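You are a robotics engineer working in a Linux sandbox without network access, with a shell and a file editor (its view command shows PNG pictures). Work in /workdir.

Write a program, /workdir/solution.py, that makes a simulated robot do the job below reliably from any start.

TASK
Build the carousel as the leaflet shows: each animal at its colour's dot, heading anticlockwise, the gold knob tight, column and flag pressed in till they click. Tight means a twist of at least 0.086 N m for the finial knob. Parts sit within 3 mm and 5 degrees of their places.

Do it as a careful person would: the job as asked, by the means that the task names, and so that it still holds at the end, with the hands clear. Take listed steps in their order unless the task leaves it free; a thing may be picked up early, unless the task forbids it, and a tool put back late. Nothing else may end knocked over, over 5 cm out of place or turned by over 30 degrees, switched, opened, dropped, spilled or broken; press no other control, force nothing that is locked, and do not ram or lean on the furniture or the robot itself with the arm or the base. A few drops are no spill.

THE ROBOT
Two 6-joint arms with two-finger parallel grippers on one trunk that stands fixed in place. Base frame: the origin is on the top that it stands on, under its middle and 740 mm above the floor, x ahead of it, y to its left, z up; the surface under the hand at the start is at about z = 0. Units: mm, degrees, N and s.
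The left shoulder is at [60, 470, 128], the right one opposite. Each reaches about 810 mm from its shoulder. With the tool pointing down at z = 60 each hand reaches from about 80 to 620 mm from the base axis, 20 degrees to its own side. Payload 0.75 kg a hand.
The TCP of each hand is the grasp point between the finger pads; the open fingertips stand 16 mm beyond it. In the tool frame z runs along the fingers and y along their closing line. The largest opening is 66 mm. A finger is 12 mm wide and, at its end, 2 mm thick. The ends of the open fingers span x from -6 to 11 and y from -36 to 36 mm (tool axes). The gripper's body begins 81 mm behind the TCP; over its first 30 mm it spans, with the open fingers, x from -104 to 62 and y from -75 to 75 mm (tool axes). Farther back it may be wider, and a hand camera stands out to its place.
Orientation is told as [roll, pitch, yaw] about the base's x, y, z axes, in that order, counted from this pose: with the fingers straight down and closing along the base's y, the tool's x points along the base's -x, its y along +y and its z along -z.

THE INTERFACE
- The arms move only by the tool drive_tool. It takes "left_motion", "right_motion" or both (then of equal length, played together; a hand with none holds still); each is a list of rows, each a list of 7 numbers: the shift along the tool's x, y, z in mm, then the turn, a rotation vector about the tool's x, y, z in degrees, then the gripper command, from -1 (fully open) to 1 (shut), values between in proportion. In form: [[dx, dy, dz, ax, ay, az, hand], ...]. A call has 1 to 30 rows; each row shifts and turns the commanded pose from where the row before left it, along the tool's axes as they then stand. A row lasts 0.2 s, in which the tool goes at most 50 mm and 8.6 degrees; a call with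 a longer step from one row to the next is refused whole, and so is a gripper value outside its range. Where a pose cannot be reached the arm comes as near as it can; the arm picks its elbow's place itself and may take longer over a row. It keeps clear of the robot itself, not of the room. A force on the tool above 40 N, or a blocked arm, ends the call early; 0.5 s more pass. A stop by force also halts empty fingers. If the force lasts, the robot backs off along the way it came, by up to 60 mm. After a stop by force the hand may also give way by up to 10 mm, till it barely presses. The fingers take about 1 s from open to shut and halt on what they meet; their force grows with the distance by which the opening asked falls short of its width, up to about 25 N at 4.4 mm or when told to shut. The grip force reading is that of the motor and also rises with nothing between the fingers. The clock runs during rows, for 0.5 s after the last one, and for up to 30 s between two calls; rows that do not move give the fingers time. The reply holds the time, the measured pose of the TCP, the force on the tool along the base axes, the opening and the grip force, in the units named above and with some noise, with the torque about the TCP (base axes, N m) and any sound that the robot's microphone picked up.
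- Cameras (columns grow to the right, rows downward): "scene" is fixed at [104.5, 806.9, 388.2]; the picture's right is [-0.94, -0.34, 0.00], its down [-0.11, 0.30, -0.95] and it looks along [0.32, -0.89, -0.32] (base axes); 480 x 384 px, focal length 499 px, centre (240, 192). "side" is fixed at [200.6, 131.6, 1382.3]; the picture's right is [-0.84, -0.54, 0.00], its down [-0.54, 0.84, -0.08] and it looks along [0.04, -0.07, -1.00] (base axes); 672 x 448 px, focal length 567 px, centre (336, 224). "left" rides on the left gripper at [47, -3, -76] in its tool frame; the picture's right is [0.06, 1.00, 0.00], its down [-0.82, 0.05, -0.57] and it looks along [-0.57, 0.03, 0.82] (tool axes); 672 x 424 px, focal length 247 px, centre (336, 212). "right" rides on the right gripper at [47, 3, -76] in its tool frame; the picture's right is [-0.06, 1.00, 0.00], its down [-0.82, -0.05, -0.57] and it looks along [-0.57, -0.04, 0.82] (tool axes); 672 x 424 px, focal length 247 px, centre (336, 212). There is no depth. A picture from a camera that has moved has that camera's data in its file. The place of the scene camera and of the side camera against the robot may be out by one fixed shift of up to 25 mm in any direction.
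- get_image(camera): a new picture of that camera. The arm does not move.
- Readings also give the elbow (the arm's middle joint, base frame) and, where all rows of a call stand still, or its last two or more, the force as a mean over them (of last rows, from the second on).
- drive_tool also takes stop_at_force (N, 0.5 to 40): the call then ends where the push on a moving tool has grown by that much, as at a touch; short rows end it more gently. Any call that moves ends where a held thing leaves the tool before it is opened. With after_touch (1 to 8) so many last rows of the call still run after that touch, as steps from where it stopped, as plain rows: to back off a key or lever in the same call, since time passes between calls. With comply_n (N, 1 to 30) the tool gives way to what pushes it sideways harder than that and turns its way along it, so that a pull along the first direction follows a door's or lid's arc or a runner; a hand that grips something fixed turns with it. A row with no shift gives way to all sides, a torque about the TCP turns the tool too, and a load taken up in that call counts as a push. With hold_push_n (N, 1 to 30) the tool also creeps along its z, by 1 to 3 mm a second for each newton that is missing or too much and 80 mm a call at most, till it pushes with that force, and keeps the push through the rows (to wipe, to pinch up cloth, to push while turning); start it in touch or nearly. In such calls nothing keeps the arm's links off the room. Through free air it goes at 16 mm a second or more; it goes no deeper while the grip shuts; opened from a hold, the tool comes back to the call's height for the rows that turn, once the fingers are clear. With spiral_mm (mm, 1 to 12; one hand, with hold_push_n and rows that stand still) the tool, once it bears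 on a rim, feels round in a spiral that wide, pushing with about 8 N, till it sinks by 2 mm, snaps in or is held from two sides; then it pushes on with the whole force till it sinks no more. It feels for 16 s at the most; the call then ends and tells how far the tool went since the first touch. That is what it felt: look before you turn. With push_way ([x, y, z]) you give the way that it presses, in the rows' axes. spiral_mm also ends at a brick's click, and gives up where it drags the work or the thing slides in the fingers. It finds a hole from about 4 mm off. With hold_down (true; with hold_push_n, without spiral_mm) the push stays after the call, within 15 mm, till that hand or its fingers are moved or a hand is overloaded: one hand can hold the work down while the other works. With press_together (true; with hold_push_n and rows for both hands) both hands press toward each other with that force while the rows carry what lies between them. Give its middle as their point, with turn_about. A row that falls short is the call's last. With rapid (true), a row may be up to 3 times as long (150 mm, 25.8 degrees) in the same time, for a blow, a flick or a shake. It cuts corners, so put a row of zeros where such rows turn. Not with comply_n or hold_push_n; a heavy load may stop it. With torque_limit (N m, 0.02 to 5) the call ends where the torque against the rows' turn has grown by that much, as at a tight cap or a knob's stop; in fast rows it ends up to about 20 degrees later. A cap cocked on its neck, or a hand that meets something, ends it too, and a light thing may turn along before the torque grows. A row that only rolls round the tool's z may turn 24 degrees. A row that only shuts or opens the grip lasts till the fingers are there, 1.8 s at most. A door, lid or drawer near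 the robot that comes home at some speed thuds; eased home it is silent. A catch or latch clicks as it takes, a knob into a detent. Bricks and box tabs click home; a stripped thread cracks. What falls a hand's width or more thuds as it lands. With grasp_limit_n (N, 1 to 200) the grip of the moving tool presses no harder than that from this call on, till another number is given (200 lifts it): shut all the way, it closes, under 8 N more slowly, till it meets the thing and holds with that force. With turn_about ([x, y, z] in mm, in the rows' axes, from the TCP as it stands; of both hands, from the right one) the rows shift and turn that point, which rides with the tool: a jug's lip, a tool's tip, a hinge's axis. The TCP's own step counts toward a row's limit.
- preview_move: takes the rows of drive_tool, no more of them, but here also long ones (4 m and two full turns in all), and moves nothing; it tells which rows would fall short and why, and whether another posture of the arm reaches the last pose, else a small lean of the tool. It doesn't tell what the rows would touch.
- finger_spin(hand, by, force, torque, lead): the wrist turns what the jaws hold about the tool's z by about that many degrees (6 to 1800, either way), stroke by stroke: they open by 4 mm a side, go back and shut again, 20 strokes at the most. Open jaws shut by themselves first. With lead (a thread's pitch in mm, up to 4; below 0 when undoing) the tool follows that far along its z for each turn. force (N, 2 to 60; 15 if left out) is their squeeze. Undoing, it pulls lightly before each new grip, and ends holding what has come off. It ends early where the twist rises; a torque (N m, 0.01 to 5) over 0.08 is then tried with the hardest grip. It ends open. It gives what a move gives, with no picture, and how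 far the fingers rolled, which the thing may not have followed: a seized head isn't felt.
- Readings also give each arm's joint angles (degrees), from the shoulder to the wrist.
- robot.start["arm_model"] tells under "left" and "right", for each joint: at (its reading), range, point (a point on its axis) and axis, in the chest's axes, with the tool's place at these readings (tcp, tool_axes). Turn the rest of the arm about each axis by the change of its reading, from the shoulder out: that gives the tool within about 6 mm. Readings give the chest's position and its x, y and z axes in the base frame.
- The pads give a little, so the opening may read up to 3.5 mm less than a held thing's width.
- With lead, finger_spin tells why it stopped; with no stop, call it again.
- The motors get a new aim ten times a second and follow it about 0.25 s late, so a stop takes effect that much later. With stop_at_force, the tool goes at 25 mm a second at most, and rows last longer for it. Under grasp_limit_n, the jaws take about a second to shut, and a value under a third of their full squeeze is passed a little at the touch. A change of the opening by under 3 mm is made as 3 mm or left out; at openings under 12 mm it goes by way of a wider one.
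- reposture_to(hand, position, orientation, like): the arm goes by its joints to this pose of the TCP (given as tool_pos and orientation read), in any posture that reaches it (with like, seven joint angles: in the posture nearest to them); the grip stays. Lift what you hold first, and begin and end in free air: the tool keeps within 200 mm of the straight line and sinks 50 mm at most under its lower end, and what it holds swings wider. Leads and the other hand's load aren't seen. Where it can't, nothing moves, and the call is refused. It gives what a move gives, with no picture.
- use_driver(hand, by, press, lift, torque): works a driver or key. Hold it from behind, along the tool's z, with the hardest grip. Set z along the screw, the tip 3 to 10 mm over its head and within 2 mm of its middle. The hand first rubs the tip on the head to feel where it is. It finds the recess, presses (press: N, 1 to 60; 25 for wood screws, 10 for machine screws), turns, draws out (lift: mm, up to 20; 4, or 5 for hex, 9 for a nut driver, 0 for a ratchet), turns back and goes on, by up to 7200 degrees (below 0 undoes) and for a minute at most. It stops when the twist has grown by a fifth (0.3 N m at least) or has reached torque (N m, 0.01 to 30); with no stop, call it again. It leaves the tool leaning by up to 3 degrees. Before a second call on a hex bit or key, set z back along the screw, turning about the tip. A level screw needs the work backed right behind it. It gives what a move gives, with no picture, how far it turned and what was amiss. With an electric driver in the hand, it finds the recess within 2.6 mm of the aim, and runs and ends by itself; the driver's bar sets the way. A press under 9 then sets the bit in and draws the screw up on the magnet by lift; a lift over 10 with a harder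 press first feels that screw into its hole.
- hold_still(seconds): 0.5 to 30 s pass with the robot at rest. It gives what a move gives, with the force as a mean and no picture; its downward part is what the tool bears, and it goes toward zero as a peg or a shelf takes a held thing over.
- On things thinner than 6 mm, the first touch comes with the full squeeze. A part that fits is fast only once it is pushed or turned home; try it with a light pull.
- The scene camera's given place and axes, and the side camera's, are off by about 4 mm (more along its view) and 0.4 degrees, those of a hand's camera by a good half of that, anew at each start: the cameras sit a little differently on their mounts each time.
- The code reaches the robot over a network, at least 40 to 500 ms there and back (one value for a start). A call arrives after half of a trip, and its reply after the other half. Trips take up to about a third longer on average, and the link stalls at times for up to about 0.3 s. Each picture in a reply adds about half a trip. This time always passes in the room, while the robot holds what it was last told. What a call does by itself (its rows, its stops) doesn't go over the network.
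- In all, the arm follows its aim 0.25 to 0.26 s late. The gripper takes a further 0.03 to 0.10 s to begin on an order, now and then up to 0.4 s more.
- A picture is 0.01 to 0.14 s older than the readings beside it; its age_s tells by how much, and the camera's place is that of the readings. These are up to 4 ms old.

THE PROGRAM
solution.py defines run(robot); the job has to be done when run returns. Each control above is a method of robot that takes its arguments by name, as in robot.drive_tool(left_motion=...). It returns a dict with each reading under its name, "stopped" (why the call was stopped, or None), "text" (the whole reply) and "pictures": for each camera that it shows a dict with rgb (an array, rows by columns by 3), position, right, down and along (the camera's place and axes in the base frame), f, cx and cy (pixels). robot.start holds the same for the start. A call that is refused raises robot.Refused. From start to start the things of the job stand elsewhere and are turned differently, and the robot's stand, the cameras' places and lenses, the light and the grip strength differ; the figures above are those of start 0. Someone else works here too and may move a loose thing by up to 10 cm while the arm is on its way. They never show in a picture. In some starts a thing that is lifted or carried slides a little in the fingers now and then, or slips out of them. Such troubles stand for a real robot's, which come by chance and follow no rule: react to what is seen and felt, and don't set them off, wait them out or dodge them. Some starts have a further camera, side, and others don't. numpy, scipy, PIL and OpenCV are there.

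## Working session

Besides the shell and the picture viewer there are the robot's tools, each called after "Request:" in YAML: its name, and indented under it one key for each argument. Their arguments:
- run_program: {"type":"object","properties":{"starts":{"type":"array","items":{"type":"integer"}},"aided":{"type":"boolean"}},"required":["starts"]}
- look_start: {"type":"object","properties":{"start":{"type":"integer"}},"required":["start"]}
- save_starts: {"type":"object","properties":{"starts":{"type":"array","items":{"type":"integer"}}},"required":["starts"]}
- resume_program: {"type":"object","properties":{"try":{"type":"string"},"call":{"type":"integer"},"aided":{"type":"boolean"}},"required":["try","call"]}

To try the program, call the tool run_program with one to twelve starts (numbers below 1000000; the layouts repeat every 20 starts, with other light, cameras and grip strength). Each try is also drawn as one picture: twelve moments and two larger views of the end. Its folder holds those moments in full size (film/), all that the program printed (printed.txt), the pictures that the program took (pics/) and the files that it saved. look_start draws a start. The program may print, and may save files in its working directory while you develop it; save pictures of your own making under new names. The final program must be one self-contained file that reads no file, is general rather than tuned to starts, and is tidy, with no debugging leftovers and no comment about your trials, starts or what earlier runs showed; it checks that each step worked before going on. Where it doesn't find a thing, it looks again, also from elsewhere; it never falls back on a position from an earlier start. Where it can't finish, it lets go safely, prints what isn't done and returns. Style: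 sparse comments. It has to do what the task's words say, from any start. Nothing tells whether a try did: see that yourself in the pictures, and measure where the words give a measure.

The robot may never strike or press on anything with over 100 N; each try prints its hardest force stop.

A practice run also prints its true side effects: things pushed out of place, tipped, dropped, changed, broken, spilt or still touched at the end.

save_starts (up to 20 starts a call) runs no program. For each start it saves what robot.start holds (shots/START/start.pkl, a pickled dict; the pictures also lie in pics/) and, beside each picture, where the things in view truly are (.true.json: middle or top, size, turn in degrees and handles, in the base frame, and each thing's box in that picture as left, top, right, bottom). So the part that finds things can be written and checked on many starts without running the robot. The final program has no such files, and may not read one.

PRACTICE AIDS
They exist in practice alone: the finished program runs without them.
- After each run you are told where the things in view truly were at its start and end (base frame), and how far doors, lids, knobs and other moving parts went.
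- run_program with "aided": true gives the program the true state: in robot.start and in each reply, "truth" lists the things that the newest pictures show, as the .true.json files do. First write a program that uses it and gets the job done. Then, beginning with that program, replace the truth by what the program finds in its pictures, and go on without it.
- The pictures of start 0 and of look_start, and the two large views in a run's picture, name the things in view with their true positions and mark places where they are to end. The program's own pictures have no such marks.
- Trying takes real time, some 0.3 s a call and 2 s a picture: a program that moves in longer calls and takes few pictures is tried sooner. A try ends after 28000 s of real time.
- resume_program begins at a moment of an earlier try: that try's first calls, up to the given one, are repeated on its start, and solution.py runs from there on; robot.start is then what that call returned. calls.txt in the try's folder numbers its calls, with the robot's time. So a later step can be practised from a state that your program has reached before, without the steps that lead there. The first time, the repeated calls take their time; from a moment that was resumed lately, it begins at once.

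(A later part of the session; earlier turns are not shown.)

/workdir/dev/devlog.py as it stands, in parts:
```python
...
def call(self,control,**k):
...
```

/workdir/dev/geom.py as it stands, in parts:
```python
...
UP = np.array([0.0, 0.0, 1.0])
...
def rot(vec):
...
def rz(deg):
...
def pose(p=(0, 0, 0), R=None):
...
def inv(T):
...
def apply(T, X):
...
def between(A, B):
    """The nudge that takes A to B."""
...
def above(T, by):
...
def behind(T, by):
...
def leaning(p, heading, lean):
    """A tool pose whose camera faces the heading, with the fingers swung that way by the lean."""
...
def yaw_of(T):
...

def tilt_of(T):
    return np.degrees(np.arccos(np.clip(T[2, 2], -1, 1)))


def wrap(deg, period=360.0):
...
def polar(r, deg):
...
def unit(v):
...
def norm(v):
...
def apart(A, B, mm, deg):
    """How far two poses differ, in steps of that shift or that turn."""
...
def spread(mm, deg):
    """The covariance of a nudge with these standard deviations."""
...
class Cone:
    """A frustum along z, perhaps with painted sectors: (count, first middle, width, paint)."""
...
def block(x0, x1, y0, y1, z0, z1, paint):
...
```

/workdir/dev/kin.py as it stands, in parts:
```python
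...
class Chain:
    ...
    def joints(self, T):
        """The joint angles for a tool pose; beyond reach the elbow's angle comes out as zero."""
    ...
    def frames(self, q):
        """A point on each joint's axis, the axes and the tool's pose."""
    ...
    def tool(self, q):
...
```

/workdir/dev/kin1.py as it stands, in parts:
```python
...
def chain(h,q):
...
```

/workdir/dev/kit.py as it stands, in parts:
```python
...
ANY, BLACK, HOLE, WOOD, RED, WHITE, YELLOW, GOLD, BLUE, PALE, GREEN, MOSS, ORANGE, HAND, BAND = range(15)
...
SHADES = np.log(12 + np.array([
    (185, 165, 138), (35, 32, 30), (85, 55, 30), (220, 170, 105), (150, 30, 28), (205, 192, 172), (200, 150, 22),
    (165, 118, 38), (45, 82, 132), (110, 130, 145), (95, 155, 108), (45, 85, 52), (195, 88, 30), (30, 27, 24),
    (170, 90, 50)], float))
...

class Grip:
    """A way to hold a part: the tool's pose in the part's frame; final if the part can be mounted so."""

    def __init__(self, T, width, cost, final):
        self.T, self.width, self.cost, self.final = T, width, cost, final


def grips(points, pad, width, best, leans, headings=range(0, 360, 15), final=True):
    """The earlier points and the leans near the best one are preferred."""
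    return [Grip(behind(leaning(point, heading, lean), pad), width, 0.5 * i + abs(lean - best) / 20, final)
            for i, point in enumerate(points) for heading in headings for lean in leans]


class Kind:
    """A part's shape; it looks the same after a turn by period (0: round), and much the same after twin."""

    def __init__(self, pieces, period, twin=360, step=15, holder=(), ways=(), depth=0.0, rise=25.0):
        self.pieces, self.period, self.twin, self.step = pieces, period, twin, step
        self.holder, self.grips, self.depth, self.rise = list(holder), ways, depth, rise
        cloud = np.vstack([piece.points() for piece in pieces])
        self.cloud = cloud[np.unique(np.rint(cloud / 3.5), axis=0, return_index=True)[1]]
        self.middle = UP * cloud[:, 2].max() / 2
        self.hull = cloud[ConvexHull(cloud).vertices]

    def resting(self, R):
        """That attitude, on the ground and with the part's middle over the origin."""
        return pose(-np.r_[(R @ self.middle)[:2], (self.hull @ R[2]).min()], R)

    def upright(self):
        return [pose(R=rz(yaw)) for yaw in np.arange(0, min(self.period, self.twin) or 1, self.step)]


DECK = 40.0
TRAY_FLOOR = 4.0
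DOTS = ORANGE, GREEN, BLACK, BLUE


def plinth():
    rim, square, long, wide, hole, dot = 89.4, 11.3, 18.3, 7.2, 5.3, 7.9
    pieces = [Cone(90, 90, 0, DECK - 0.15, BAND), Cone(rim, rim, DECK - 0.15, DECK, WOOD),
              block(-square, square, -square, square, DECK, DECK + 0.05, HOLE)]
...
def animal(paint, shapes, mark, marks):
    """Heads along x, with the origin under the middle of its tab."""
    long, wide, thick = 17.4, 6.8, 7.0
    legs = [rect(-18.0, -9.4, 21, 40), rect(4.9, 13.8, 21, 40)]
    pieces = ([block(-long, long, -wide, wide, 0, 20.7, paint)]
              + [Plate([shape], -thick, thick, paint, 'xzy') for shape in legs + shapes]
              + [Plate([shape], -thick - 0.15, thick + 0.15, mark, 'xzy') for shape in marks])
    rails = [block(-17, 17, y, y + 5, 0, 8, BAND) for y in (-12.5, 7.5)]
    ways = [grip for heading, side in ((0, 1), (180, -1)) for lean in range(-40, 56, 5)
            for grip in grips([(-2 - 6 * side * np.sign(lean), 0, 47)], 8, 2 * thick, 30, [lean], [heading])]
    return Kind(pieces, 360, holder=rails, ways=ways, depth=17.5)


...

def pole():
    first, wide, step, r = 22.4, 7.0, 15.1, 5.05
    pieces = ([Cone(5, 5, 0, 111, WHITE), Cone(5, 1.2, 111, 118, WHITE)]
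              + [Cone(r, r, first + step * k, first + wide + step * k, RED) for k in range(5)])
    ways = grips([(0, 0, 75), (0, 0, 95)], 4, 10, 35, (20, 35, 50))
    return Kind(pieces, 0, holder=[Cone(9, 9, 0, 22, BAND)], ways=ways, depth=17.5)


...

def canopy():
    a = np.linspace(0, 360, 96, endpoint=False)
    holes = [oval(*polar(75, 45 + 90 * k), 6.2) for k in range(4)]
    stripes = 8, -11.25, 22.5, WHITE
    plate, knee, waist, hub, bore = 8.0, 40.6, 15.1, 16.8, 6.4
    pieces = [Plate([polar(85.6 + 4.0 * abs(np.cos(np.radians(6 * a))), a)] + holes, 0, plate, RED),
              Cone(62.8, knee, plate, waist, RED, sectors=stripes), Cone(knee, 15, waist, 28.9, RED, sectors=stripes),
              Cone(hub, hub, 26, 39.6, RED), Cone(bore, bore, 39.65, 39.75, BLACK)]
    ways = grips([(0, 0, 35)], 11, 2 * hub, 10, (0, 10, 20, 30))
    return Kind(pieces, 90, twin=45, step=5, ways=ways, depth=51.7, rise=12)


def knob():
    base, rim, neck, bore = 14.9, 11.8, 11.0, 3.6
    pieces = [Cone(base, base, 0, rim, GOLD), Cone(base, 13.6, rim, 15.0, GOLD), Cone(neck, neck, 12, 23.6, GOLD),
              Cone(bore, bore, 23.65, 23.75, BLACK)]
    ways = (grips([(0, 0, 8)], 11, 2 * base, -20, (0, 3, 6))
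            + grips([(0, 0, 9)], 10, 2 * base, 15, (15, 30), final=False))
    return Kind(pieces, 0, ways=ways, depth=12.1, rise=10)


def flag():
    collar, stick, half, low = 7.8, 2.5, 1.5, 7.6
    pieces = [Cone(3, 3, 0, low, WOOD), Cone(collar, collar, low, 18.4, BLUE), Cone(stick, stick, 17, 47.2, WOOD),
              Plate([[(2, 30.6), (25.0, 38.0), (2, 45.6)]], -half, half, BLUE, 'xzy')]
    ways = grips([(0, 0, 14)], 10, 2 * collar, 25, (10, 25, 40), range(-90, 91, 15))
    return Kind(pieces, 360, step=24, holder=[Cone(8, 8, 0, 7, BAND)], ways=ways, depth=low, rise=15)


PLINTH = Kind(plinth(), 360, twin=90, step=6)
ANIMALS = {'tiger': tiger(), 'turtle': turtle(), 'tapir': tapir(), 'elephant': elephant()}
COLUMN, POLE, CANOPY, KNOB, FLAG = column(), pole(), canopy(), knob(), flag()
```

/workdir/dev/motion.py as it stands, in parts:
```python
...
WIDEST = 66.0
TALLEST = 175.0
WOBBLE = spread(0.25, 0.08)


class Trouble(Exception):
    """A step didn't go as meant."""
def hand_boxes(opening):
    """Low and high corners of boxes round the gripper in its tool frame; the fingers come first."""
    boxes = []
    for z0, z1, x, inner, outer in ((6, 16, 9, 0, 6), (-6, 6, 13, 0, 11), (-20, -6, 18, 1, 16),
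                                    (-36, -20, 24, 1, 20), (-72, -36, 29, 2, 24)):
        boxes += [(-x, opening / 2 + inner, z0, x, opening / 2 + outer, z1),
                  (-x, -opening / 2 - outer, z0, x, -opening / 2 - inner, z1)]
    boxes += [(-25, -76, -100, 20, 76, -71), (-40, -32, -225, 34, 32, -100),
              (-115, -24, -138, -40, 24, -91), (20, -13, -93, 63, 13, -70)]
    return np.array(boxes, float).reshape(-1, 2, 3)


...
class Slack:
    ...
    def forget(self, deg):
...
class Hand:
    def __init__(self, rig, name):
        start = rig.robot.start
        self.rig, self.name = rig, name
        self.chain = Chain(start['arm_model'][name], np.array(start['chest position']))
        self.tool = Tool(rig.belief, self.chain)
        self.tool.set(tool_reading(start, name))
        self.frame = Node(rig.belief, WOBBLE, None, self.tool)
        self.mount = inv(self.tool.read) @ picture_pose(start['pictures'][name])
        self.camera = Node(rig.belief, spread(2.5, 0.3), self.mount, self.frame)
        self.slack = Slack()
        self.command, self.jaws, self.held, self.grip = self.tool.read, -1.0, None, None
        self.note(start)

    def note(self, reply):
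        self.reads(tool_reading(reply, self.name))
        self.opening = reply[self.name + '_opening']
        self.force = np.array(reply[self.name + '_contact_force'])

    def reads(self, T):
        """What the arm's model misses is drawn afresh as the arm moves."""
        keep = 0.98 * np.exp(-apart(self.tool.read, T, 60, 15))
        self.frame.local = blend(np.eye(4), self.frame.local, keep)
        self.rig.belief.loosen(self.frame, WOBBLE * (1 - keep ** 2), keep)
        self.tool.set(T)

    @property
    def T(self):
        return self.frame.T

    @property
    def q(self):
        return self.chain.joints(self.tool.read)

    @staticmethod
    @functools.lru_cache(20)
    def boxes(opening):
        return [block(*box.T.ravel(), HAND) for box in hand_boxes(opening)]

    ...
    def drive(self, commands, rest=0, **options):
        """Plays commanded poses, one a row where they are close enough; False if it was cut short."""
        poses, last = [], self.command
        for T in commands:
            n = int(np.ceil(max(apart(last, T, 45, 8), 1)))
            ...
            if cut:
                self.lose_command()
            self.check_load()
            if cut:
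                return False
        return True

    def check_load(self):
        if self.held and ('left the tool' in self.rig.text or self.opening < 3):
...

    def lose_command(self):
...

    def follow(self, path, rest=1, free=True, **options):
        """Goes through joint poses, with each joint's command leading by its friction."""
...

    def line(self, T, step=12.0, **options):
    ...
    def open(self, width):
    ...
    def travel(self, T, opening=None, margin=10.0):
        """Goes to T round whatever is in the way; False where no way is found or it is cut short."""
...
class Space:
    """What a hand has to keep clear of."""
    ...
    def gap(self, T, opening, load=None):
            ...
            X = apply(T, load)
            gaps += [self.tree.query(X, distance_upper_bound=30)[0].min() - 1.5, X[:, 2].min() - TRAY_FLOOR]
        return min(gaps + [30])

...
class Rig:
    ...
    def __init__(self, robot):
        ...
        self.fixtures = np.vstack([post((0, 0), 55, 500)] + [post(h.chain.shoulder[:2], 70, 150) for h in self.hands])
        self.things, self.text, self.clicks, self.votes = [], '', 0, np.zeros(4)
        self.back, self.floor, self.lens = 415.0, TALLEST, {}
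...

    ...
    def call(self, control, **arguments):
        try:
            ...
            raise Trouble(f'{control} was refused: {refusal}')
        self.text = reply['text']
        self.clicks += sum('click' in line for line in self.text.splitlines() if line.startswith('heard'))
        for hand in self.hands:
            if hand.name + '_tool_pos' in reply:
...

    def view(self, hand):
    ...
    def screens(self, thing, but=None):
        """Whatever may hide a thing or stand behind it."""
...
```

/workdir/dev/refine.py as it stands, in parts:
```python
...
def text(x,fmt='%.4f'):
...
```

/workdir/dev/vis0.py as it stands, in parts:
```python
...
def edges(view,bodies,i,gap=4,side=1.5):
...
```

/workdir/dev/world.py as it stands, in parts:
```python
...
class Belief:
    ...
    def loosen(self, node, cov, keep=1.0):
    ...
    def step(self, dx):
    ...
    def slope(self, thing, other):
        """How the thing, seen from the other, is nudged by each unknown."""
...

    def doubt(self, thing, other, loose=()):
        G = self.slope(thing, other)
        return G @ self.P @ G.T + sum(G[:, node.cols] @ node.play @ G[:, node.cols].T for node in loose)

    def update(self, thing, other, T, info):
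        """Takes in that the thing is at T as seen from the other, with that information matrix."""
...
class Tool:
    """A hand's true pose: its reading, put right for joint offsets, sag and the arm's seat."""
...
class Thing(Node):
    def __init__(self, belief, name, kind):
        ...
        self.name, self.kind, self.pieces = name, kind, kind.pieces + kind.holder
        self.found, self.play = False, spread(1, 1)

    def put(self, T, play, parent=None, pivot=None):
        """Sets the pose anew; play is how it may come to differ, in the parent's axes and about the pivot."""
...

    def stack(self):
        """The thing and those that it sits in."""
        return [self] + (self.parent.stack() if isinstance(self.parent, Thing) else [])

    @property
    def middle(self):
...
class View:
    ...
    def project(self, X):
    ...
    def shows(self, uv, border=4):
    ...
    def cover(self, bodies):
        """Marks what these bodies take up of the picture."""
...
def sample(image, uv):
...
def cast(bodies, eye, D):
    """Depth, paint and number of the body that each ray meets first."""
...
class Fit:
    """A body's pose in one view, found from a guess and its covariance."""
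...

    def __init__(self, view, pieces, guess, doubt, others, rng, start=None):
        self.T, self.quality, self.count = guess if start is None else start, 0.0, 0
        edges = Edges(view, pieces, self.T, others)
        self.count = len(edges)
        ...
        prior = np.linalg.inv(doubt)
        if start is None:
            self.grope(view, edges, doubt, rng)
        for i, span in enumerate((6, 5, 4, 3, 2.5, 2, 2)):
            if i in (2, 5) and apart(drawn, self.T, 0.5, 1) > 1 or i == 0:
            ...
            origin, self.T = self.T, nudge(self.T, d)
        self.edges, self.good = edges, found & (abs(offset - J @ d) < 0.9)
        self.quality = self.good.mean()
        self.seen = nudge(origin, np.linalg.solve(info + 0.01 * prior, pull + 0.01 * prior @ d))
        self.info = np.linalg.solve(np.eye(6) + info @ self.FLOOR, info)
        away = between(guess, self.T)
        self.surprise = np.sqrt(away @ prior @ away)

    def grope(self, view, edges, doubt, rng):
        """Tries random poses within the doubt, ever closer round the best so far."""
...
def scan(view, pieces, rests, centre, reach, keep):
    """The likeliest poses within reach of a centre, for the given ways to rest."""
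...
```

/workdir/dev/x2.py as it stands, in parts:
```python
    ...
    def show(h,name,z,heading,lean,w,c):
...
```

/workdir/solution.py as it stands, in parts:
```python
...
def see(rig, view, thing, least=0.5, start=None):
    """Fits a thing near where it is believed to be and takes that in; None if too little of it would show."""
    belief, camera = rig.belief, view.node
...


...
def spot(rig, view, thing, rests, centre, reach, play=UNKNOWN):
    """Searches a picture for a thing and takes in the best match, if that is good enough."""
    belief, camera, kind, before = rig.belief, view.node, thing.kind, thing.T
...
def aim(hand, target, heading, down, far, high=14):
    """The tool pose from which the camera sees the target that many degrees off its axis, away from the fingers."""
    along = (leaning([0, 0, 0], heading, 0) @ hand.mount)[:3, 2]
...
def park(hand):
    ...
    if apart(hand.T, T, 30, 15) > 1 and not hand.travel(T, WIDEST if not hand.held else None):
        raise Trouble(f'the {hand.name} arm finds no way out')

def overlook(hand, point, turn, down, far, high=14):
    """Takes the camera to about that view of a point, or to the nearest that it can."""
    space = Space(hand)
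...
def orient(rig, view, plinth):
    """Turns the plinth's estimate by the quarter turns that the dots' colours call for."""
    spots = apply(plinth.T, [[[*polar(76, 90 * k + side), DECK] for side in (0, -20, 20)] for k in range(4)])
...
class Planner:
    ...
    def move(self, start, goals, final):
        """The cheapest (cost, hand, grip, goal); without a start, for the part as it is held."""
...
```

View /tmp/m.png

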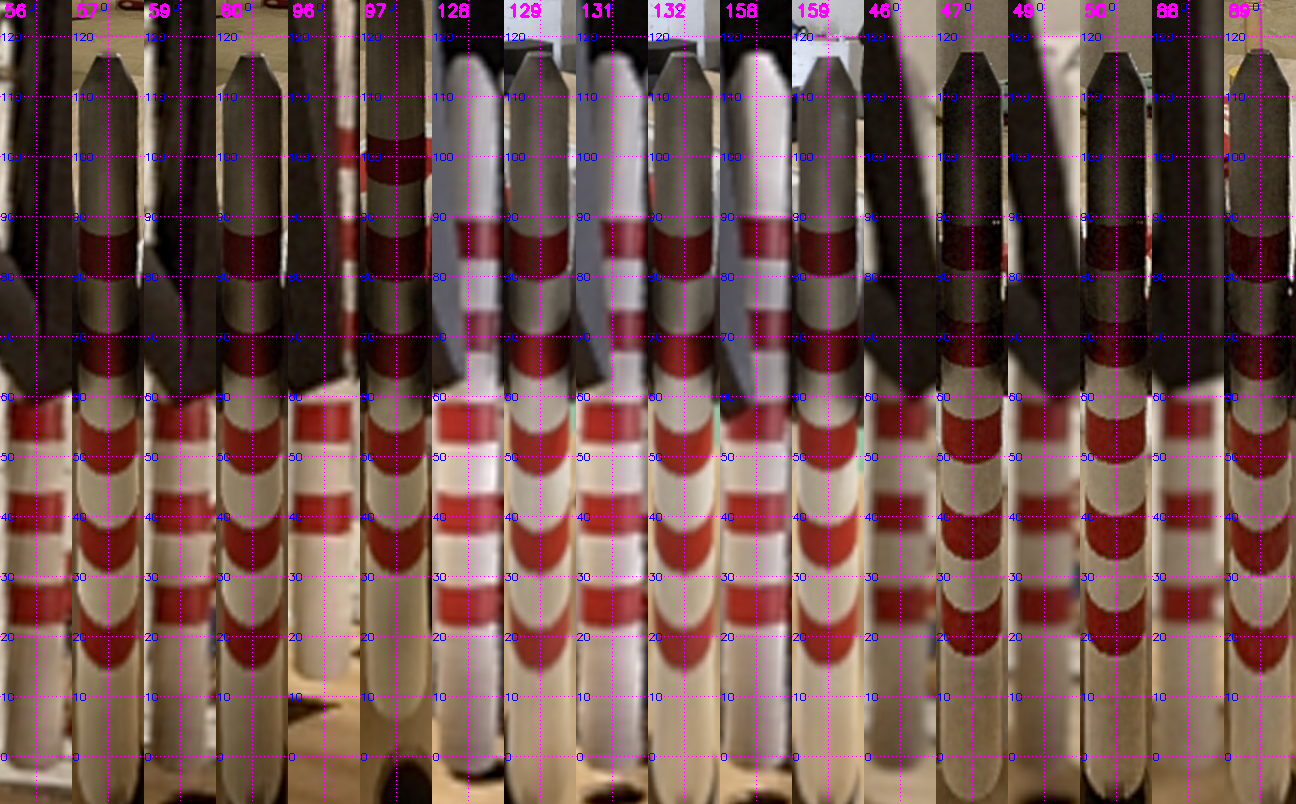

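```bash
cd /workdir/dev; mkdir -p v2; cp geom.py kin.py kit.py world.py motion.py sight.py plan.py task.py devlog.py v2/
python3 - <<'E'
import re
s=open('kit.py').read()
a=s.index('class Grip:'); b=s.index('DECK = 40.0')
s=s[:a]+'''class Grip:
    """A way to hold a part: the tool's pose in the part's frame; final if the part can be mounted so."""

    def __init__(self, T, width, cost, final):
        self.T, self.width, self.cost, self.final = T, width, cost, final


def grips(points, pad, width, best, leans, headings=range(0, 360, 15), final=True):
    """The earlier points and the leans near the best one are preferred."""
    return [Grip(behind(leaning(point, heading, lean), pad), width, 0.5 * i + abs(abs(lean) - best) / 20, final)
            for i, point in enumerate(points) for heading in headings for lean in leans]


ON_END, X_UP, Y_UP, Y_DOWN, UPSIDE_DOWN = (rot(np.radians(turn)) for turn in
                                           ((0, 0, 0), (0, -90, 0), (90, 0, 0), (-90, 0, 0), (180, 0, 0)))


class Kind:
    """A part's shape and how to handle it.

    It looks the same after a turn by period (0: round) and much the same after the twins' turns. It takes the
    upright grips where it stands and the side grips where it lies in one of its falls. Depth is how far it sinks
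    into its seat, and rise how far over the seat's mouth it is brought first.
    """

    def __init__(self, pieces, period, twins=(), span=None, step=15, holder=(), upright=(), falls=(), side=(),
                 stands=True, depth=0.0, rise=25.0):
        self.pieces, self.holder, self.period, self.step = pieces, list(holder), period, step
        self.twins, self.span = [pose(R=rz(yaw)) for yaw in twins], span or period or 1
        self.upright_grips, self.side_grips, self.falls, self.stands = upright, side, falls, stands
        self.depth, self.rise = depth, rise
        cloud = np.vstack([piece.points() for piece in pieces])
        self.cloud = cloud[np.unique(np.rint(cloud / 3.5), axis=0, return_index=True)[1]]
        self.middle = UP * cloud[:, 2].max() / 2
        self.hull = cloud[ConvexHull(cloud).vertices]

    def resting(self, R):
        """That attitude, on the ground and with the part's middle over the origin."""
        return pose(-np.r_[(R @ self.middle)[:2], (self.hull @ R[2]).min()], R)

    def standing(self):
        return [pose(R=rz(yaw)) for yaw in np.arange(0, self.span, self.step)]

    def lying(self):
        return [self.resting(rz(yaw) @ R) for R in self.falls for yaw in range(0, 360, 15)]


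'''+s[b:]
s=s.replace("""    return Kind(pieces, 360, holder=rails, ways=ways, depth=17.5)""",
"""    by_tab = grips([(0, 0, 12)], 13, 2 * long, 50, (50, 90, -90), (90, 270), final=False)
    return Kind(pieces, 360, twins=[180], holder=rails, upright=ways, falls=(Y_UP, Y_DOWN), side=by_tab, depth=18.0)""")
a=s.index('def pole():'); b=s.index('def canopy():')
s=s[:a]+'''STRIPES = 26.9 + 15.1 * np.arange(-1, 6)
ASLANT = 45, 55, 70, 90, -45, -55, -70, -90


def pole():
    pieces = ([Cone(5, 5, 0, 112, WHITE), Cone(5, 2.2, 112, 118, WHITE)]
              + [Cone(5.05, 5.05, z - 3.5, z + 3.5, RED) for z in STRIPES[1:-1]])
    return Kind(pieces, 0, holder=[Cone(9, 9, 0, 22, BAND)], stands=False, depth=18.0,
                upright=grips([(0, 0, 75), (0, 0, 95)], 4, 10, 35, (20, 35, 50)), falls=[X_UP],
                side=[grip for lean in ASLANT
                      for grip in grips([(0, 0, 75)], 15.5 if abs(lean) < 60 else 13, 10, 55, [lean], [0, 180])])


def column():
    half, foot, top, body, flange, dowel = 10.9, 17.0, 103.0, 12.9, 15.9, 6.0
    pieces = [block(-half, half, -half, half, 0, foot, WOOD), Cone(flange, flange, foot, 25.0, YELLOW),
              Cone(body, body, 20, 98, YELLOW), Cone(flange, flange, 95.3, top, YELLOW),
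              Cone(dowel, dowel, top, 154.7, WOOD)]
    return Kind(pieces, 90, step=90, holder=[Cone(19, 19, 0, 16, BAND)], depth=foot,
                upright=grips([(0, 0, top + 12)], 8, 2 * dowel, 15, (5, 15, 25)),
                falls=[X_UP], side=grips([(0, 0, 55)], 8, 2 * body, 50, ASLANT, [0, 180]))


'''+s[b:]
s=s.replace("return Kind(pieces, 90, twin=45, step=5, ways=ways, depth=51.7, rise=12)","return Kind(pieces, 90, twins=[45], span=45, step=5, upright=ways, depth=51.7, rise=12)")
a=s.index('    ways = (grips([(0, 0, 8)], 11'); b=s.index('def flag():')
s=s[:a]+'''    ways = (grips([(0, 0, 8)], 11, 2 * base, 0, (0, 3, 6))
            + grips([(0, 0, 9)], 10, 2 * base, 15, (15, 30), final=False))
    aslant = (grips([(0, 0, 8)], 13, 2 * base, 50, (50, 90, -90), (0, 180), final=False)
              + grips([(0, 0, 7)], 11, 2 * base, 130, (130, -130), range(0, 360, 30), final=False))
    return Kind(pieces, 0, upright=ways, falls=(X_UP, UPSIDE_DOWN), side=aslant, depth=12.1, rise=14)


'''+s[b:]
a=s.index('    ways = grips([(0, 0, 14)], 10'); b=s.index('ANIMALS =')
s=s[:a]+'''    return Kind(pieces, 360, step=24, holder=[Cone(8, 8, 0, 7, BAND)], stands=False, depth=low, rise=18,
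                upright=grips([(0, 0, 16)], 12, 2 * collar, 20, (10, 20, 30, 40), range(-90, 91, 15)),
                falls=(Y_UP, Y_DOWN), side=grips([(0, 0, 15.5)], 13.5, 2 * collar, 50, ASLANT, range(60, 301, 15)))


PLINTH = Kind(plinth(), 360, span=90, step=6)
'''+s[b:]
open('kit.py','w').write(s)

s=open('world.py').read()
s=s.replace('''    def stack(self):
        """The thing and those that it sits in."""
        return [self] + (self.parent.stack() if isinstance(self.parent, Thing) else [])

''','')
s=s.replace('''    def doubt(self, thing, other, loose=()):
        G = self.slope(thing, other)''','''    def doubt(self, thing, other, loose=()):
        """The covariance of the thing as seen from the other, with the play of these things added."""
        G = self.slope(thing, other)''')
s=s.replace('''        self.edges, self.good = edges, found & (abs(offset - J @ d) < 0.9)
        self.quality = self.good.mean()''','''        self.edges, self.good = edges, found & (abs(offset - J @ d) < 0.9)
        self.quality = self.good.mean()''')
s=s.replace('''        away = between(guess, self.T)
        self.surprise = np.sqrt(away @ prior @ away)
''','''
    @property
    def merit(self):
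        return self.quality * self.count / (self.count + 8)
''')
open('world.py','w').write(s)

s=open('motion.py').read()
s=s.replace("((6, 16, 9, 0, 6), (-6, 6, 13, 0, 11), (-20, -6, 18, 1, 16),\n                                    (-36,","((12, 16, 7, 0, 4), (6, 12, 9, 0, 6), (-6, 6, 13, 0, 11), (-20, -6, 18, 1, 16),\n                                    (-36,")
s=s.replace("WOBBLE = spread(0.25, 0.08)\n","WOBBLE = spread(0.25, 0.08)\nJOINT_STIFFNESS = np.array([800, 250, 275, 100, 125, 10]) * 1000.0\n")
s=s.replace('''        self.force = np.array(reply[self.name + '_contact_force'])
''','''        self.force = np.array(reply[self.name + '_contact_force'])
        self.posture = {'position': list(reply[self.name + '_tool_pos']),
                        'orientation': list(reply[self.name + '_orientation']),
                        'like': list(reply[self.name + '_joint angles'])}
''')
s=s.replace('''            if cut:
                self.lose_command()
            self.check_load()
            if cut:
                return False
''','''            if 'now the measured one' in reply['text']:
                self.command = self.tool.read
            elif cut:
                self.stay()
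            self.check_load(reply['text'])
            if cut:
                self.slack.forget(0.4)
                return False
''')
a=s.index('    def check_load'); b=s.index('    def follow')
s=s[:a]+'''    def check_load(self, text):
        if self.held and ('left the tool' in text or self.opening < 3):
            part, self.held = self.held, None
            part.put(part.T, part.play)
            part.found = False
            raise Trouble(f'the {part.name} slipped out')

    def stay(self):
        """Makes the present pose the commanded one."""
        self.command = self.tool.read
        self.rig.call('reposture_to', hand=self.name, **self.posture)

    def jacobian(self, point):
        """How each joint shifts a point that rides with the tool, and turns the tool."""
        points, axes, _ = self.chain.frames(self.q)
        return np.r_[np.cross(axes, point - points).T, axes.T]

'''+s[b:]
s=s.replace("X[:, 2].min() - TRAY_FLOOR]","X[:, 2].min() - 16]")
s=s.replace("self.things, self.text, self.clicks, self.votes = [], '', 0, np.zeros(4)","self.things, self.clicks, self.votes = [], 0, np.zeros(4)")
s=s.replace('''        self.text = reply['text']
        self.clicks += sum('click' in line for line in self.text.splitlines() if line.startswith('heard'))
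''','''        heard = ' '.join(line for line in reply['text'].splitlines() if line.startswith('heard'))
        self.clicks += 'snap' in heard or 'click' in heard
''')
open('motion.py','w').write(s)
E
grep -h -B1 -A1 "heard" ../runs/013_start1/out.txt | cut -c1-300; python3 - <<'E'
import pickle
L=pickle.load(open('/workdir/runs/013_start1/log.pkl','rb'))
print(L[-1]['last']['text']); print(L[-1]['last'].keys()); print(L[-1]['rep']['text']); 
for t in L[-1]['rep']['truth']: print(t)
E
```

```text
   * step foot [-0.14  0.23 14.31] tilt 0.4 yaw 0.2 F [-1.4 -4.5  1. ] t=192
   #109 ['the right tool went since the first touch: [0.5, 0.3, -1.2]', 'heard: snap', 'stopped in row 3 (right hand): it sank and bears again, or is held from two sides; the commanded pose is now the measured one']
   * spiral foot [ 3.44 -0.76  0.11] tilt 1.7 yaw 0.4 F [-0.2 -0.9 -0.8] t=195
time: 379.6
left_tool_pos: [289.6, 16.4, 85.0]
left_orientation: [0.2, -30.8, -20.8]
left_contact_force: [2.2, -5.9, -1.1]
left_wrist_torque: [-0.17, -0.05, -0.11]
left_opening: 22.2
left_grip_force: 0.0
left_joint angles: [72.3, 21.9, 0.0, 93.2, -32.0, 49.4, 69.4]
left_elbow: [110.8, 311.2, 383.9]
right_tool_pos: [306.6, -79.6, 83.6]
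right_orientation: [0.2, -47.1, 93.7]
right_contact_force: [-0.3, -0.1, -0.5]
right_wrist_torque: [0.06, -0.03, -0.05]
right_opening: 66.0
right_grip_force: 0.0
right_joint angles: [43.5, 12.3, 0.0, 116.8, 67.4, 37.8, -101.7]
right_elbow: [147.9, -385.9, 409.1]
left joints allow a turn about the tool's z of: [240.0, -100.0]
chest position: [-0.1, -0.0, 128.1]
chest axes: [[1.0, 0.0, 0.0], [0.0, 1.0, 0.0], [0.0, 0.0, 1.0]]
dict_keys(['stopped', 'text', 'time', 'left_tool_pos', 'left_orientation', 'left_contact_force', 'left_wrist_torque', 'left_opening', 'left_grip_force', 'left_joint angles', 'left_elbow', 'right_tool_pos', 'right_orientation', 'right_contact_force', 'right_wrist_torque', 'right_opening', 'right_grip_force', 'right_joint angles', 'right_elbow', "left joints allow a turn about the tool's z of", 'chest position', 'chest axes', 'truth'])
taken
{'name': 'carousel plinth', 'centre': [325.0, 55.0, 20.0], 'size': [180.0, 180.0, 40.0], 'yaw': -20.0, 'tilt': 0, 'foot_top_z': [0.0, 40.0]}
{'name': 'wooden elephant', 'centre': [310.0, 1.0, 55.0], 'size': [52.0, 14.0, 66.0], 'yaw': -21.0, 'tilt': 0, 'foot_top_z': [22.0, 88.0]}
{'name': 'wooden tiger', 'centre': [377.0, 36.0, 55.0], 'size': [55.0, 14.0, 67.0], 'yaw': 70.0, 'tilt': 0, 'foot_top_z': [22.0, 89.0]}
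{'name': 'wooden turtle', 'centre': [307.0, 362.0, 33.0], 'size': [55.0, 14.0, 58.0], 'yaw': -90.0, 'tilt': 0, 'foot_top_z': [4.0, 62.0]}
{'name': 'wooden tapir', 'centre': [307.0, 251.0, 36.0], 'size': [54.0, 14.0, 64.0], 'yaw': -90.0, 'tilt': 0, 'foot_top_z': [4.0, 68.0]}
{'name': 'striped pole', 'centre': [392.0, 394.0, 63.0], 'size': [10.0, 10.0, 118.0], 'yaw': 180.0, 'tilt': 0, 'foot_top_z': [4.0, 122.0]}
{'name': 'striped pole', 'centre': [392.0, 338.0, 63.0], 'size': [10.0, 10.0, 118.0], 'yaw': 180.0, 'tilt': 0, 'foot_top_z': [4.0, 122.0]}
{'name': 'striped pole', 'centre': [392.0, 282.0, 63.0], 'size': [10.0, 10.0, 118.0], 'yaw': 180.0, 'tilt': 0, 'foot_top_z': [4.0, 122.0]}
{'name': 'striped pole', 'centre': [392.0, 226.0, 63.0], 'size': [10.0, 10.0, 118.0], 'yaw': 180.0, 'tilt': 0, 'foot_top_z': [4.0, 122.0]}
{'name': 'carousel canopy', 'centre': [347.0, -281.0, 24.0], 'size': [178.0, 178.0, 40.0], 'yaw': -177.0, 'tilt': 0, 'foot_top_z': [4.0, 44.0]}
{'name': 'centre column', 'centre': [325.0, 55.0, 100.0], 'size': [30.0, 30.0, 155.0], 'yaw': -20.0, 'tilt': 0, 'foot_top_z': [22.0, 177.0]}
{'name': 'finial knob', 'centre': [216.0, -245.0, 16.0], 'size': [30.0, 30.0, 24.0], 'yaw': 173.0, 'tilt': 0, 'foot_top_z': [4.0, 28.0]}
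{'name': 'pennant flag', 'centre': [216.0, -329.0, 28.0], 'size': [34.0, 16.0, 47.0], 'yaw': -97.0, 'tilt': 0, 'foot_top_z': [4.0, 51.0]}
{'name': 'carousel parts tray', 'centre': [316.0, -257.0, 10.0], 'size': [250.0, 270.0, 20.0], 'yaw': -97.0, 'tilt': 0, 'foot_top_z': [0.0, 20.0]}
{'name': 'carousel leaflet', 'centre': [588.0, 42.0, 133.0], 'size': [420.0, 193.0, 265.0], 'yaw': -93.0, 'tilt': 0, 'foot_top_z': [0.0, 265.0]}
{'name': 'carousel parts tray', 'centre': [322.0, 310.0, 13.0], 'size': [240.0, 250.0, 26.0], 'yaw': -90.0, 'tilt': 0, 'foot_top_z': [0.0, 26.0]}
```

```bash
cd /workdir/dev; python3 - <<'E'
s=open('kit.py').read()
a=s.index('def column():'); b=s.index('def canopy():')
s=s[:a]+'''PEG, SHOULDER, HUB_TOP, KNOB_TOP = 17.6, 103.6, 39.6, 23.6
SQUARE_PEG = block(-10.9, 10.9, -10.9, 10.9, 0, PEG, WOOD)


def column():
    """Its peg stays a vague round till its turn is known."""
    body, flange, dowel = 12.9, 15.9, 6.0
    pieces = [Cone(15, 15, 0, PEG, BAND), Cone(flange, flange, PEG, 25.6, YELLOW), Cone(body, body, 20, 98, YELLOW),
              Cone(flange, flange, 95.9, SHOULDER, YELLOW), Cone(dowel, dowel, SHOULDER, 155.2, WOOD)]
    return Kind(pieces, 0, holder=[Cone(19, 19, 0, 16, BAND)], depth=PEG,
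                upright=grips([(0, 0, SHOULDER + 12)], 8, 2 * dowel, 15, (5, 15, 25)),
                falls=[X_UP], side=grips([(0, 0, 55)], 8, 2 * body, 50, ASLANT, [0, 180]))


'''+s[b:]
s=s.replace("Cone(hub, hub, 26, 39.6, RED)","Cone(hub, hub, 26, HUB_TOP, RED)").replace("Cone(neck, neck, 12, 23.6, GOLD)","Cone(neck, neck, 12, KNOB_TOP, GOLD)")
s=s.replace("depth=51.7, rise=12","depth=51.6, rise=18").replace("depth=12.1, rise=14","depth=12.0, rise=14")
open('kit.py','w').write(s)
s=open('geom.py').read()
s=s.replace('''def tilt_of(T):''','''def turned_like(T, other):
    """T turned about its own z till it matches the other pose best."""
    return T @ pose(R=rz(yaw_of(inv(T) @ other)))


def tilt_of(T):''')
open('geom.py','w').write(s)
E
cat > sight.py <<'E'
from motion import *


# ---------------------------------------------------------------- looking

STANDING = spread([2.5, 2.5, 0.3], [0.3, 0.3, 2.5])
LYING = spread([2.5, 2.5, 1.5], 3)
MOVED = spread([40, 40, 2.0], [0.3, 0.3, 20])
FALLEN = spread([40, 40, 6.0], [8, 8, 20])
GRIPPED = spread([2.0, 0.5, 2.0], [1.2, 4.0, 1.2])
SEATED = spread([0.3, 0.3, 1.0], [0.7, 0.7, 0.8])
PEG_TURNS = np.arange(-45, 45, 1.0)


def in_sight(view, X, bodies, spare=0.0):
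    eye = view.node.T[:3, 3]
    depth = cast(bodies, eye, unit(X - eye).reshape(-1, 3))[0].reshape(X.shape[:-1])
    return view.shows(view.project(X)) & (depth > np.linalg.norm(X - eye, axis=-1) - spare)


def miscount(view, T, bodies):
    """By how many stripes a pole at T has to be shifted along itself for its first and last stripe to be right."""
    front = 5.2 * unit(apply(inv(T), view.node.T[:3, 3]) * [1, 1, 0])
    X = apply(T, STRIPES[:, None] * UP + front)
    shade, shown = sample(view.soft, view.project(X)[None])[0], in_sight(view, X, bodies)
    redness = shade[:, 0] - shade[:, 1]
    red, white = shown & (redness > max(0.45, 0.6 * np.median(redness[2:5]))), shown & (redness < 0.28)
    return int(red[6] or white[1]) - int(red[0] or white[5])


def fitted(rig, view, thing, guess, doubt):
    others = rig.screens(thing)
    fit = Fit(view, thing.pieces, guess, doubt, others, rig.rng)
    fit.slip = miscount(view, fit.T, others + [(thing.pieces, fit.T)]) if thing.kind is POLE and fit.quality else 0
    fit.quality *= not fit.slip
    return fit


def see(rig, view, thing, *carriers):
    """Fits a thing near where it is believed to be and takes that in; None if too little of it would show."""
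    belief, camera, loose = rig.belief, view.node, (thing, *carriers)
    doubt = belief.doubt(thing, camera, loose)
    fit = fitted(rig, view, thing, thing.T, doubt)
    if fit.count < 25:
        return None
    for twin in () if thing.built else thing.kind.twins:
        turned = fitted(rig, view, thing, fit.T @ twin, doubt)
        if turned.merit > max(fit.merit + 0.1, 0.5):
            thing.local, fit = thing.local @ twin, turned
    if fit.quality < 0.45:
        return False
    away = between(thing.T, fit.seen)
    fit.shock = away @ np.linalg.solve(np.eye(6) + fit.info @ belief.doubt(thing, camera), fit.info @ away)
    for node in loose if fit.shock > 40 else ():
        belief.loosen(node, node.play)
    belief.update(thing, camera, fit.seen, fit.info)
    return True


def see_slid(rig, view, part):
    """Looks for a held part that has slid or swung in the fingers."""
    held = part.local
    for slide in (0, -12, 12):
        part.local = held @ pose(UP * slide)
        rig.belief.loosen(part, 6 * part.play, 0)
        if see(rig, view, part):
            return True
    part.local = held
    return False


def spot(rig, view, thing, rests, centre, reach, play, least=0.45):
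    """Searches a picture for a thing and takes in the best match, if that is good enough."""
    belief, camera, kind, before = rig.belief, view.node, thing.kind, thing.T
    eye = camera.T[:3, 3]
    thing.found = False
    view.cover(rig.screens(thing))

    def trial(T):
        thing.put(T, play)
        ray, pinned = unit(thing.middle - eye), np.zeros((6, 6))
        pinned[:3, :3], pinned[5, 5] = (np.eye(3) - np.outer(ray, ray)) / 3 ** 2, np.radians(0.5 * kind.step) ** -2
        fit = fitted(rig, view, thing, T, np.linalg.inv(np.linalg.inv(belief.doubt(thing, camera)) + pinned))
        taken = any(norm(apply(fit.T, kind.middle) - t.middle) < 18 for t in rig.things if t.found and t is not thing)
        return fit.merit * (not taken) * (fit.count >= 20), T, fit

    def restriped(T, slip):
        shift, ray = T[:3, 2] * slip * (STRIPES[1] - STRIPES[0]), apply(T, kind.middle) - eye
        return pose(shift - ray * shift[2] / ray[2]) @ T

    trials = [trial(T) for T in scan(view, thing.pieces, rests, centre, reach, 6)]
    trials += [trial(restriped(T, fit.slip)) for _, T, fit in trials if fit.slip]
    if trials:
        trials += [trial(max(trials, key=lambda t: t[0])[1] @ twin) for twin in kind.twins]
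        merit, T, fit = max(trials, key=lambda t: t[0])
        if merit > least:
            thing.put(T, play)
            belief.update(thing, camera, fit.seen, fit.info)
            return True
    thing.put(before, play)
    thing.found = False
    return False


def orient(rig, view, plinth):
    """Turns the plinth's estimate by the quarter turns that the dots' colours call for."""
    spots = apply(plinth.T, [[[*polar(76, 90 * k + side), DECK] for side in (0, -20, 20)] for k in range(4)])
    shown = in_sight(view, spots, [(t.pieces, t.T) for t in rig.things if t.found and not t.built]
                     + [(hand.boxes(round(hand.opening)), hand.T) for hand in rig.hands]).all(1)
    shades = sample(view.soft, view.project(spots))
    steps, due = shades[:, 0] - shades[:, 1:].mean(1), SHADES[list(DOTS)] - SHADES[WOOD]
    rig.votes += [np.linalg.norm(steps - np.roll(due, k, 0), axis=1) @ shown for k in range(4)]
    turns = int(rig.votes.argmin())
    plinth.local, rig.votes = plinth.local @ pose(R=rz(90 * turns)), np.roll(rig.votes, -turns)


def peg_marks(rig, view, column, T):
    """For each of the peg's possible turns from T, how clearly the picture shows its three upright edges."""
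    eye = apply(inv(T), view.node.T[:3, 3])
    facing, around = np.degrees(np.arctan2(eye[1], eye[0])), np.arange(-135, 136.0)
    X = apply(T, [[[*polar(15, facing + a), z] for z in range(2, 15)] for a in around])
    uv, shown = view.project(X), in_sight(view, X, rig.screens(column) + [(COLUMN.pieces[1:], T)], 1)
    across = 0.9 * unit(uv[:, -1:] - uv[:, :1])[..., ::-1] * [-1, 1]
    shade = cv2.GaussianBlur(np.log(view.rgb + 12), (0, 0), 0.5)
    steps = sample(shade, uv + across) - sample(shade, uv - across)
    size = [norm(np.median(step[k], 0)) if k.sum() > 3 else 0 for step, k in zip(steps, shown)]
    near = wrap(PEG_TURNS + 45 - facing, 90)
    corners = [np.tanh(np.interp(near + a, around, size) / full) for a, full in ((0, 0.2), (-90, 0.3), (90, 0.3))]
    return 2 * corners[0] * np.cos(np.radians(2 * near)) + corners[1] + corners[2]


def aim(hand, target, heading, down, far, high=14):
    """The tool pose from which the camera sees the target that many degrees off its axis, away from the fingers."""
    along = (leaning([0, 0, 0], heading, 0) @ hand.mount)[:3, 2]
    T = leaning([0, 0, 0], heading, np.degrees(np.arcsin(-along[2])) - down + high)
    eye = target - far * np.r_[polar(np.cos(np.radians(down)), heading), -np.sin(np.radians(down))]
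    return pose(eye - (T @ hand.camera.local)[:3, 3]) @ T


def bearing(hand, point):
    d = point - hand.chain.shoulder
    return np.degrees(np.arctan2(d[1], d[0]))


def park(hand):
    T = leaning([215, 330 * hand.side, 270], -40 * hand.side, 10)
    if apart(hand.T, T, 30, 15) > 1 and not hand.travel(T, None if hand.held else WIDEST):
        raise Trouble(f'the {hand.name} arm finds no way out')


def overlook(hand, point, turn, down, far, high=14):
    """Takes the camera to about that view of a point, or to the nearest that it can."""
    space, tries = Space(hand), 0
    for swing, lower, farther in sorted(itertools.product((0, -15, 15, -30, 30), (0, -10, 10, -20), (0, 30, 60, 100)),
                                        key=lambda way: abs(way[0]) / 15 + abs(way[1]) / 10 + way[2] / 30):
        T = aim(hand, point, bearing(hand, point) + hand.side * turn + swing, down + lower, far + farther, high)
        if tries < 3 and hand.room(T) > 3 and space.gap(T, WIDEST) > 15:
            tries += 1
            if hand.travel(T, WIDEST, 15):
                return True
    return False
E
cat > plan.py <<'E'
from sight import *


# ---------------------------------------------------------------- planning

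LIFT = 35.0
TAKING, LEAVING = 18.0, 8.0
NO_MOVE = np.inf, None, None, None


def standoff(kind, grip):
    """How far the tool has to stay back from a grip for the part to be clear of the fingers."""
    X = apply(inv(grip.T), kind.cloud)
    return max(35.0, 26 - X[abs(X[:, 0]) < 25, 2].min())


class Planner:
    """Chooses the hand and the grip that take a part from one pose to another."""

    def __init__(self, rig, part):
        self.rig, self.part, self.kind, self.known = rig, part, part.kind, {}
        self.spaces = {hand: Space(hand, [part], alone=True) for hand in rig.hands}

    def remembered(self, key, T, reckon):
        key = (*key, *np.rint(T[:3] * [50, 50, 50, 1]).ravel())
        if key not in self.known:
            self.known[key] = reckon()
        return self.known[key]

    def posture(self, hand, T, rise):
        def reckon():
            q = hand.chain.joints(T)
            room = min(hand.room(T), hand.room(above(T, rise))) if hand.chain.room(q) > -8 else -1
            return max(0, 25 - room) / 15 + abs(q[3]) + abs(q[5]) / 2 if room > 0 else np.inf

        return self.remembered((hand.name, rise), T, reckon)

    def crowding(self, hand, grip, T, rise, spare):
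        def reckon():
            back = standoff(self.kind, grip)
            stations = [(behind(T, back * share), grip.width + spare) for share in (0, 0.3, 0.6, 1)]
            gap = min(self.spaces[hand].gap(*station) for station in stations + [(above(T, rise), grip.width)])
            return max(0, 12 - gap) ** 2 / 25 if gap > 1 and hand.room(behind(T, back)) > 0 else np.inf

        return self.remembered((hand.name, rise, spare, grip.width), T, reckon)

    def leaving(self, hand, grip, goals, final):
        """The cheapest (cost, pose) of such goals, for a part that is held so."""
        rise, best = self.kind.depth + self.kind.rise if final else LIFT, (np.inf, None)
        bounds = [(cost + self.posture(hand, goal @ grip.T, rise), goal) for cost, goal in goals]
        for bound, goal in sorted(bounds, key=lambda option: option[0]):
            if bound >= best[0]:
                break
            cost = bound + self.crowding(hand, grip, goal @ grip.T, rise, LEAVING)
            best = (cost, goal) if cost < best[0] else best
        return best

    def moves(self, starts, goals, final):
        """The cheapest (cost, hand, grip, goal) from each start; None stands for the part as it is held."""
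        kind, part, found = self.kind, self.part, []
        leaving = functools.cache(lambda hand, grip: self.leaving(hand, grip, goals, final))
        for start in starts:
            if start is None:
                options = [(0, hand, Grip(inv(part.local), hand.grip.width, 0, hand.grip.final))
                           for hand in self.rig.hands if hand.held is part]
            else:
                ways = kind.upright_grips if tilt_of(start) < 45 else kind.side_grips
                options = [(grip.cost + self.posture(hand, start @ grip.T, LIFT), hand, grip)
                           for hand in self.rig.hands for grip in ways if grip.final or not final]
            best = NO_MOVE
            for bound, hand, grip in sorted(options, key=lambda option: option[0]):
                if bound < best[0] and (grip.final or not final):
                    cost = bound + (0 if start is None else self.crowding(hand, grip, start @ grip.T, LIFT, TAKING))
                    more, goal = leaving(hand, grip) if cost < best[0] else (np.inf, None)
                    best = (cost + more, hand, grip, goal) if cost + more < best[0] else best
            found.append(best)
        return found

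    def rests(self, lying):
        """Poses in which the part could be left on bare places of the table."""
        kind, rig = self.kind, self.rig
        shapes = [pose(R=rz(yaw)) for yaw in range(0, 360, 30)] * kind.stands + kind.lying()[::2] * lying
        spots = np.array([(x, y, 0) for x in range(130, int(rig.back) - 25, 15) for y in range(-300, 301, 15)], float)
        room = np.minimum(cKDTree(rig.stock).query(spots[:, :2])[0] - 70,
                          cKDTree(self.spaces[rig.left].points[:, :2]).query(spots[:, :2])[0])
        chosen = []
        for k in np.argsort(-room):
            if len(chosen) < 5 and all(norm(spots[k] - spots[c]) > 45 for c in chosen):
                chosen.append(k)
        return [pose(spots[k]) @ T for T in shapes for k in chosen
                if room[k] > np.linalg.norm(apply(T, kind.hull)[:, :2], axis=1).max() + 5]

    def next_move(self, start, seats):
        """(hand, grip, goal, whether that is a seat), by way of as few rests on the table as will do."""
        goals, final = [(0, seat) for seat in seats], True
        rests = self.rests(start is None or tilt_of(start) > 45)
        for _ in range(4):
            _, hand, grip, goal = self.moves([start], goals, final)[0]
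            if hand:
                return hand, grip, goal, final
            costs = [move[0] for move in self.moves(rests, goals, final)]
            goals, final = [(cost, rest) for cost, rest in zip(costs, rests) if cost < np.inf], False
            rests = [rest for cost, rest in zip(costs, rests) if cost == np.inf]
        raise Trouble(f'neither hand can bring the {self.part.name} to its place')
E
python3 - <<'E'
s=open('motion.py').read()
s=s.replace('''        self.tool = Tool(rig.belief, self.chain)
''','''        self.side = np.sign(self.chain.shoulder[1])
        self.tool = Tool(rig.belief, self.chain)
''')
open('motion.py','w').write(s)
s=open('world.py').read()
s=s.replace('''    def __init__(self, view, pieces, guess, doubt, others, rng, start=None):
        self.T, self.quality, self.count = guess if start is None else start, 0.0, 0
''','''    def __init__(self, view, pieces, guess, doubt, others, rng):
        self.T, self.quality = guess, 0.0
''').replace('''        if start is None:
            self.grope(view, edges, doubt, rng)
''','''        self.grope(view, edges, doubt, rng)
''').replace("self.found, self.play = False, spread(1, 1)","self.found, self.built, self.play = False, False, spread(1, 1)")
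open('world.py','w').write(s)
E
python3 --version
```

```text
Python 3.13.15
```

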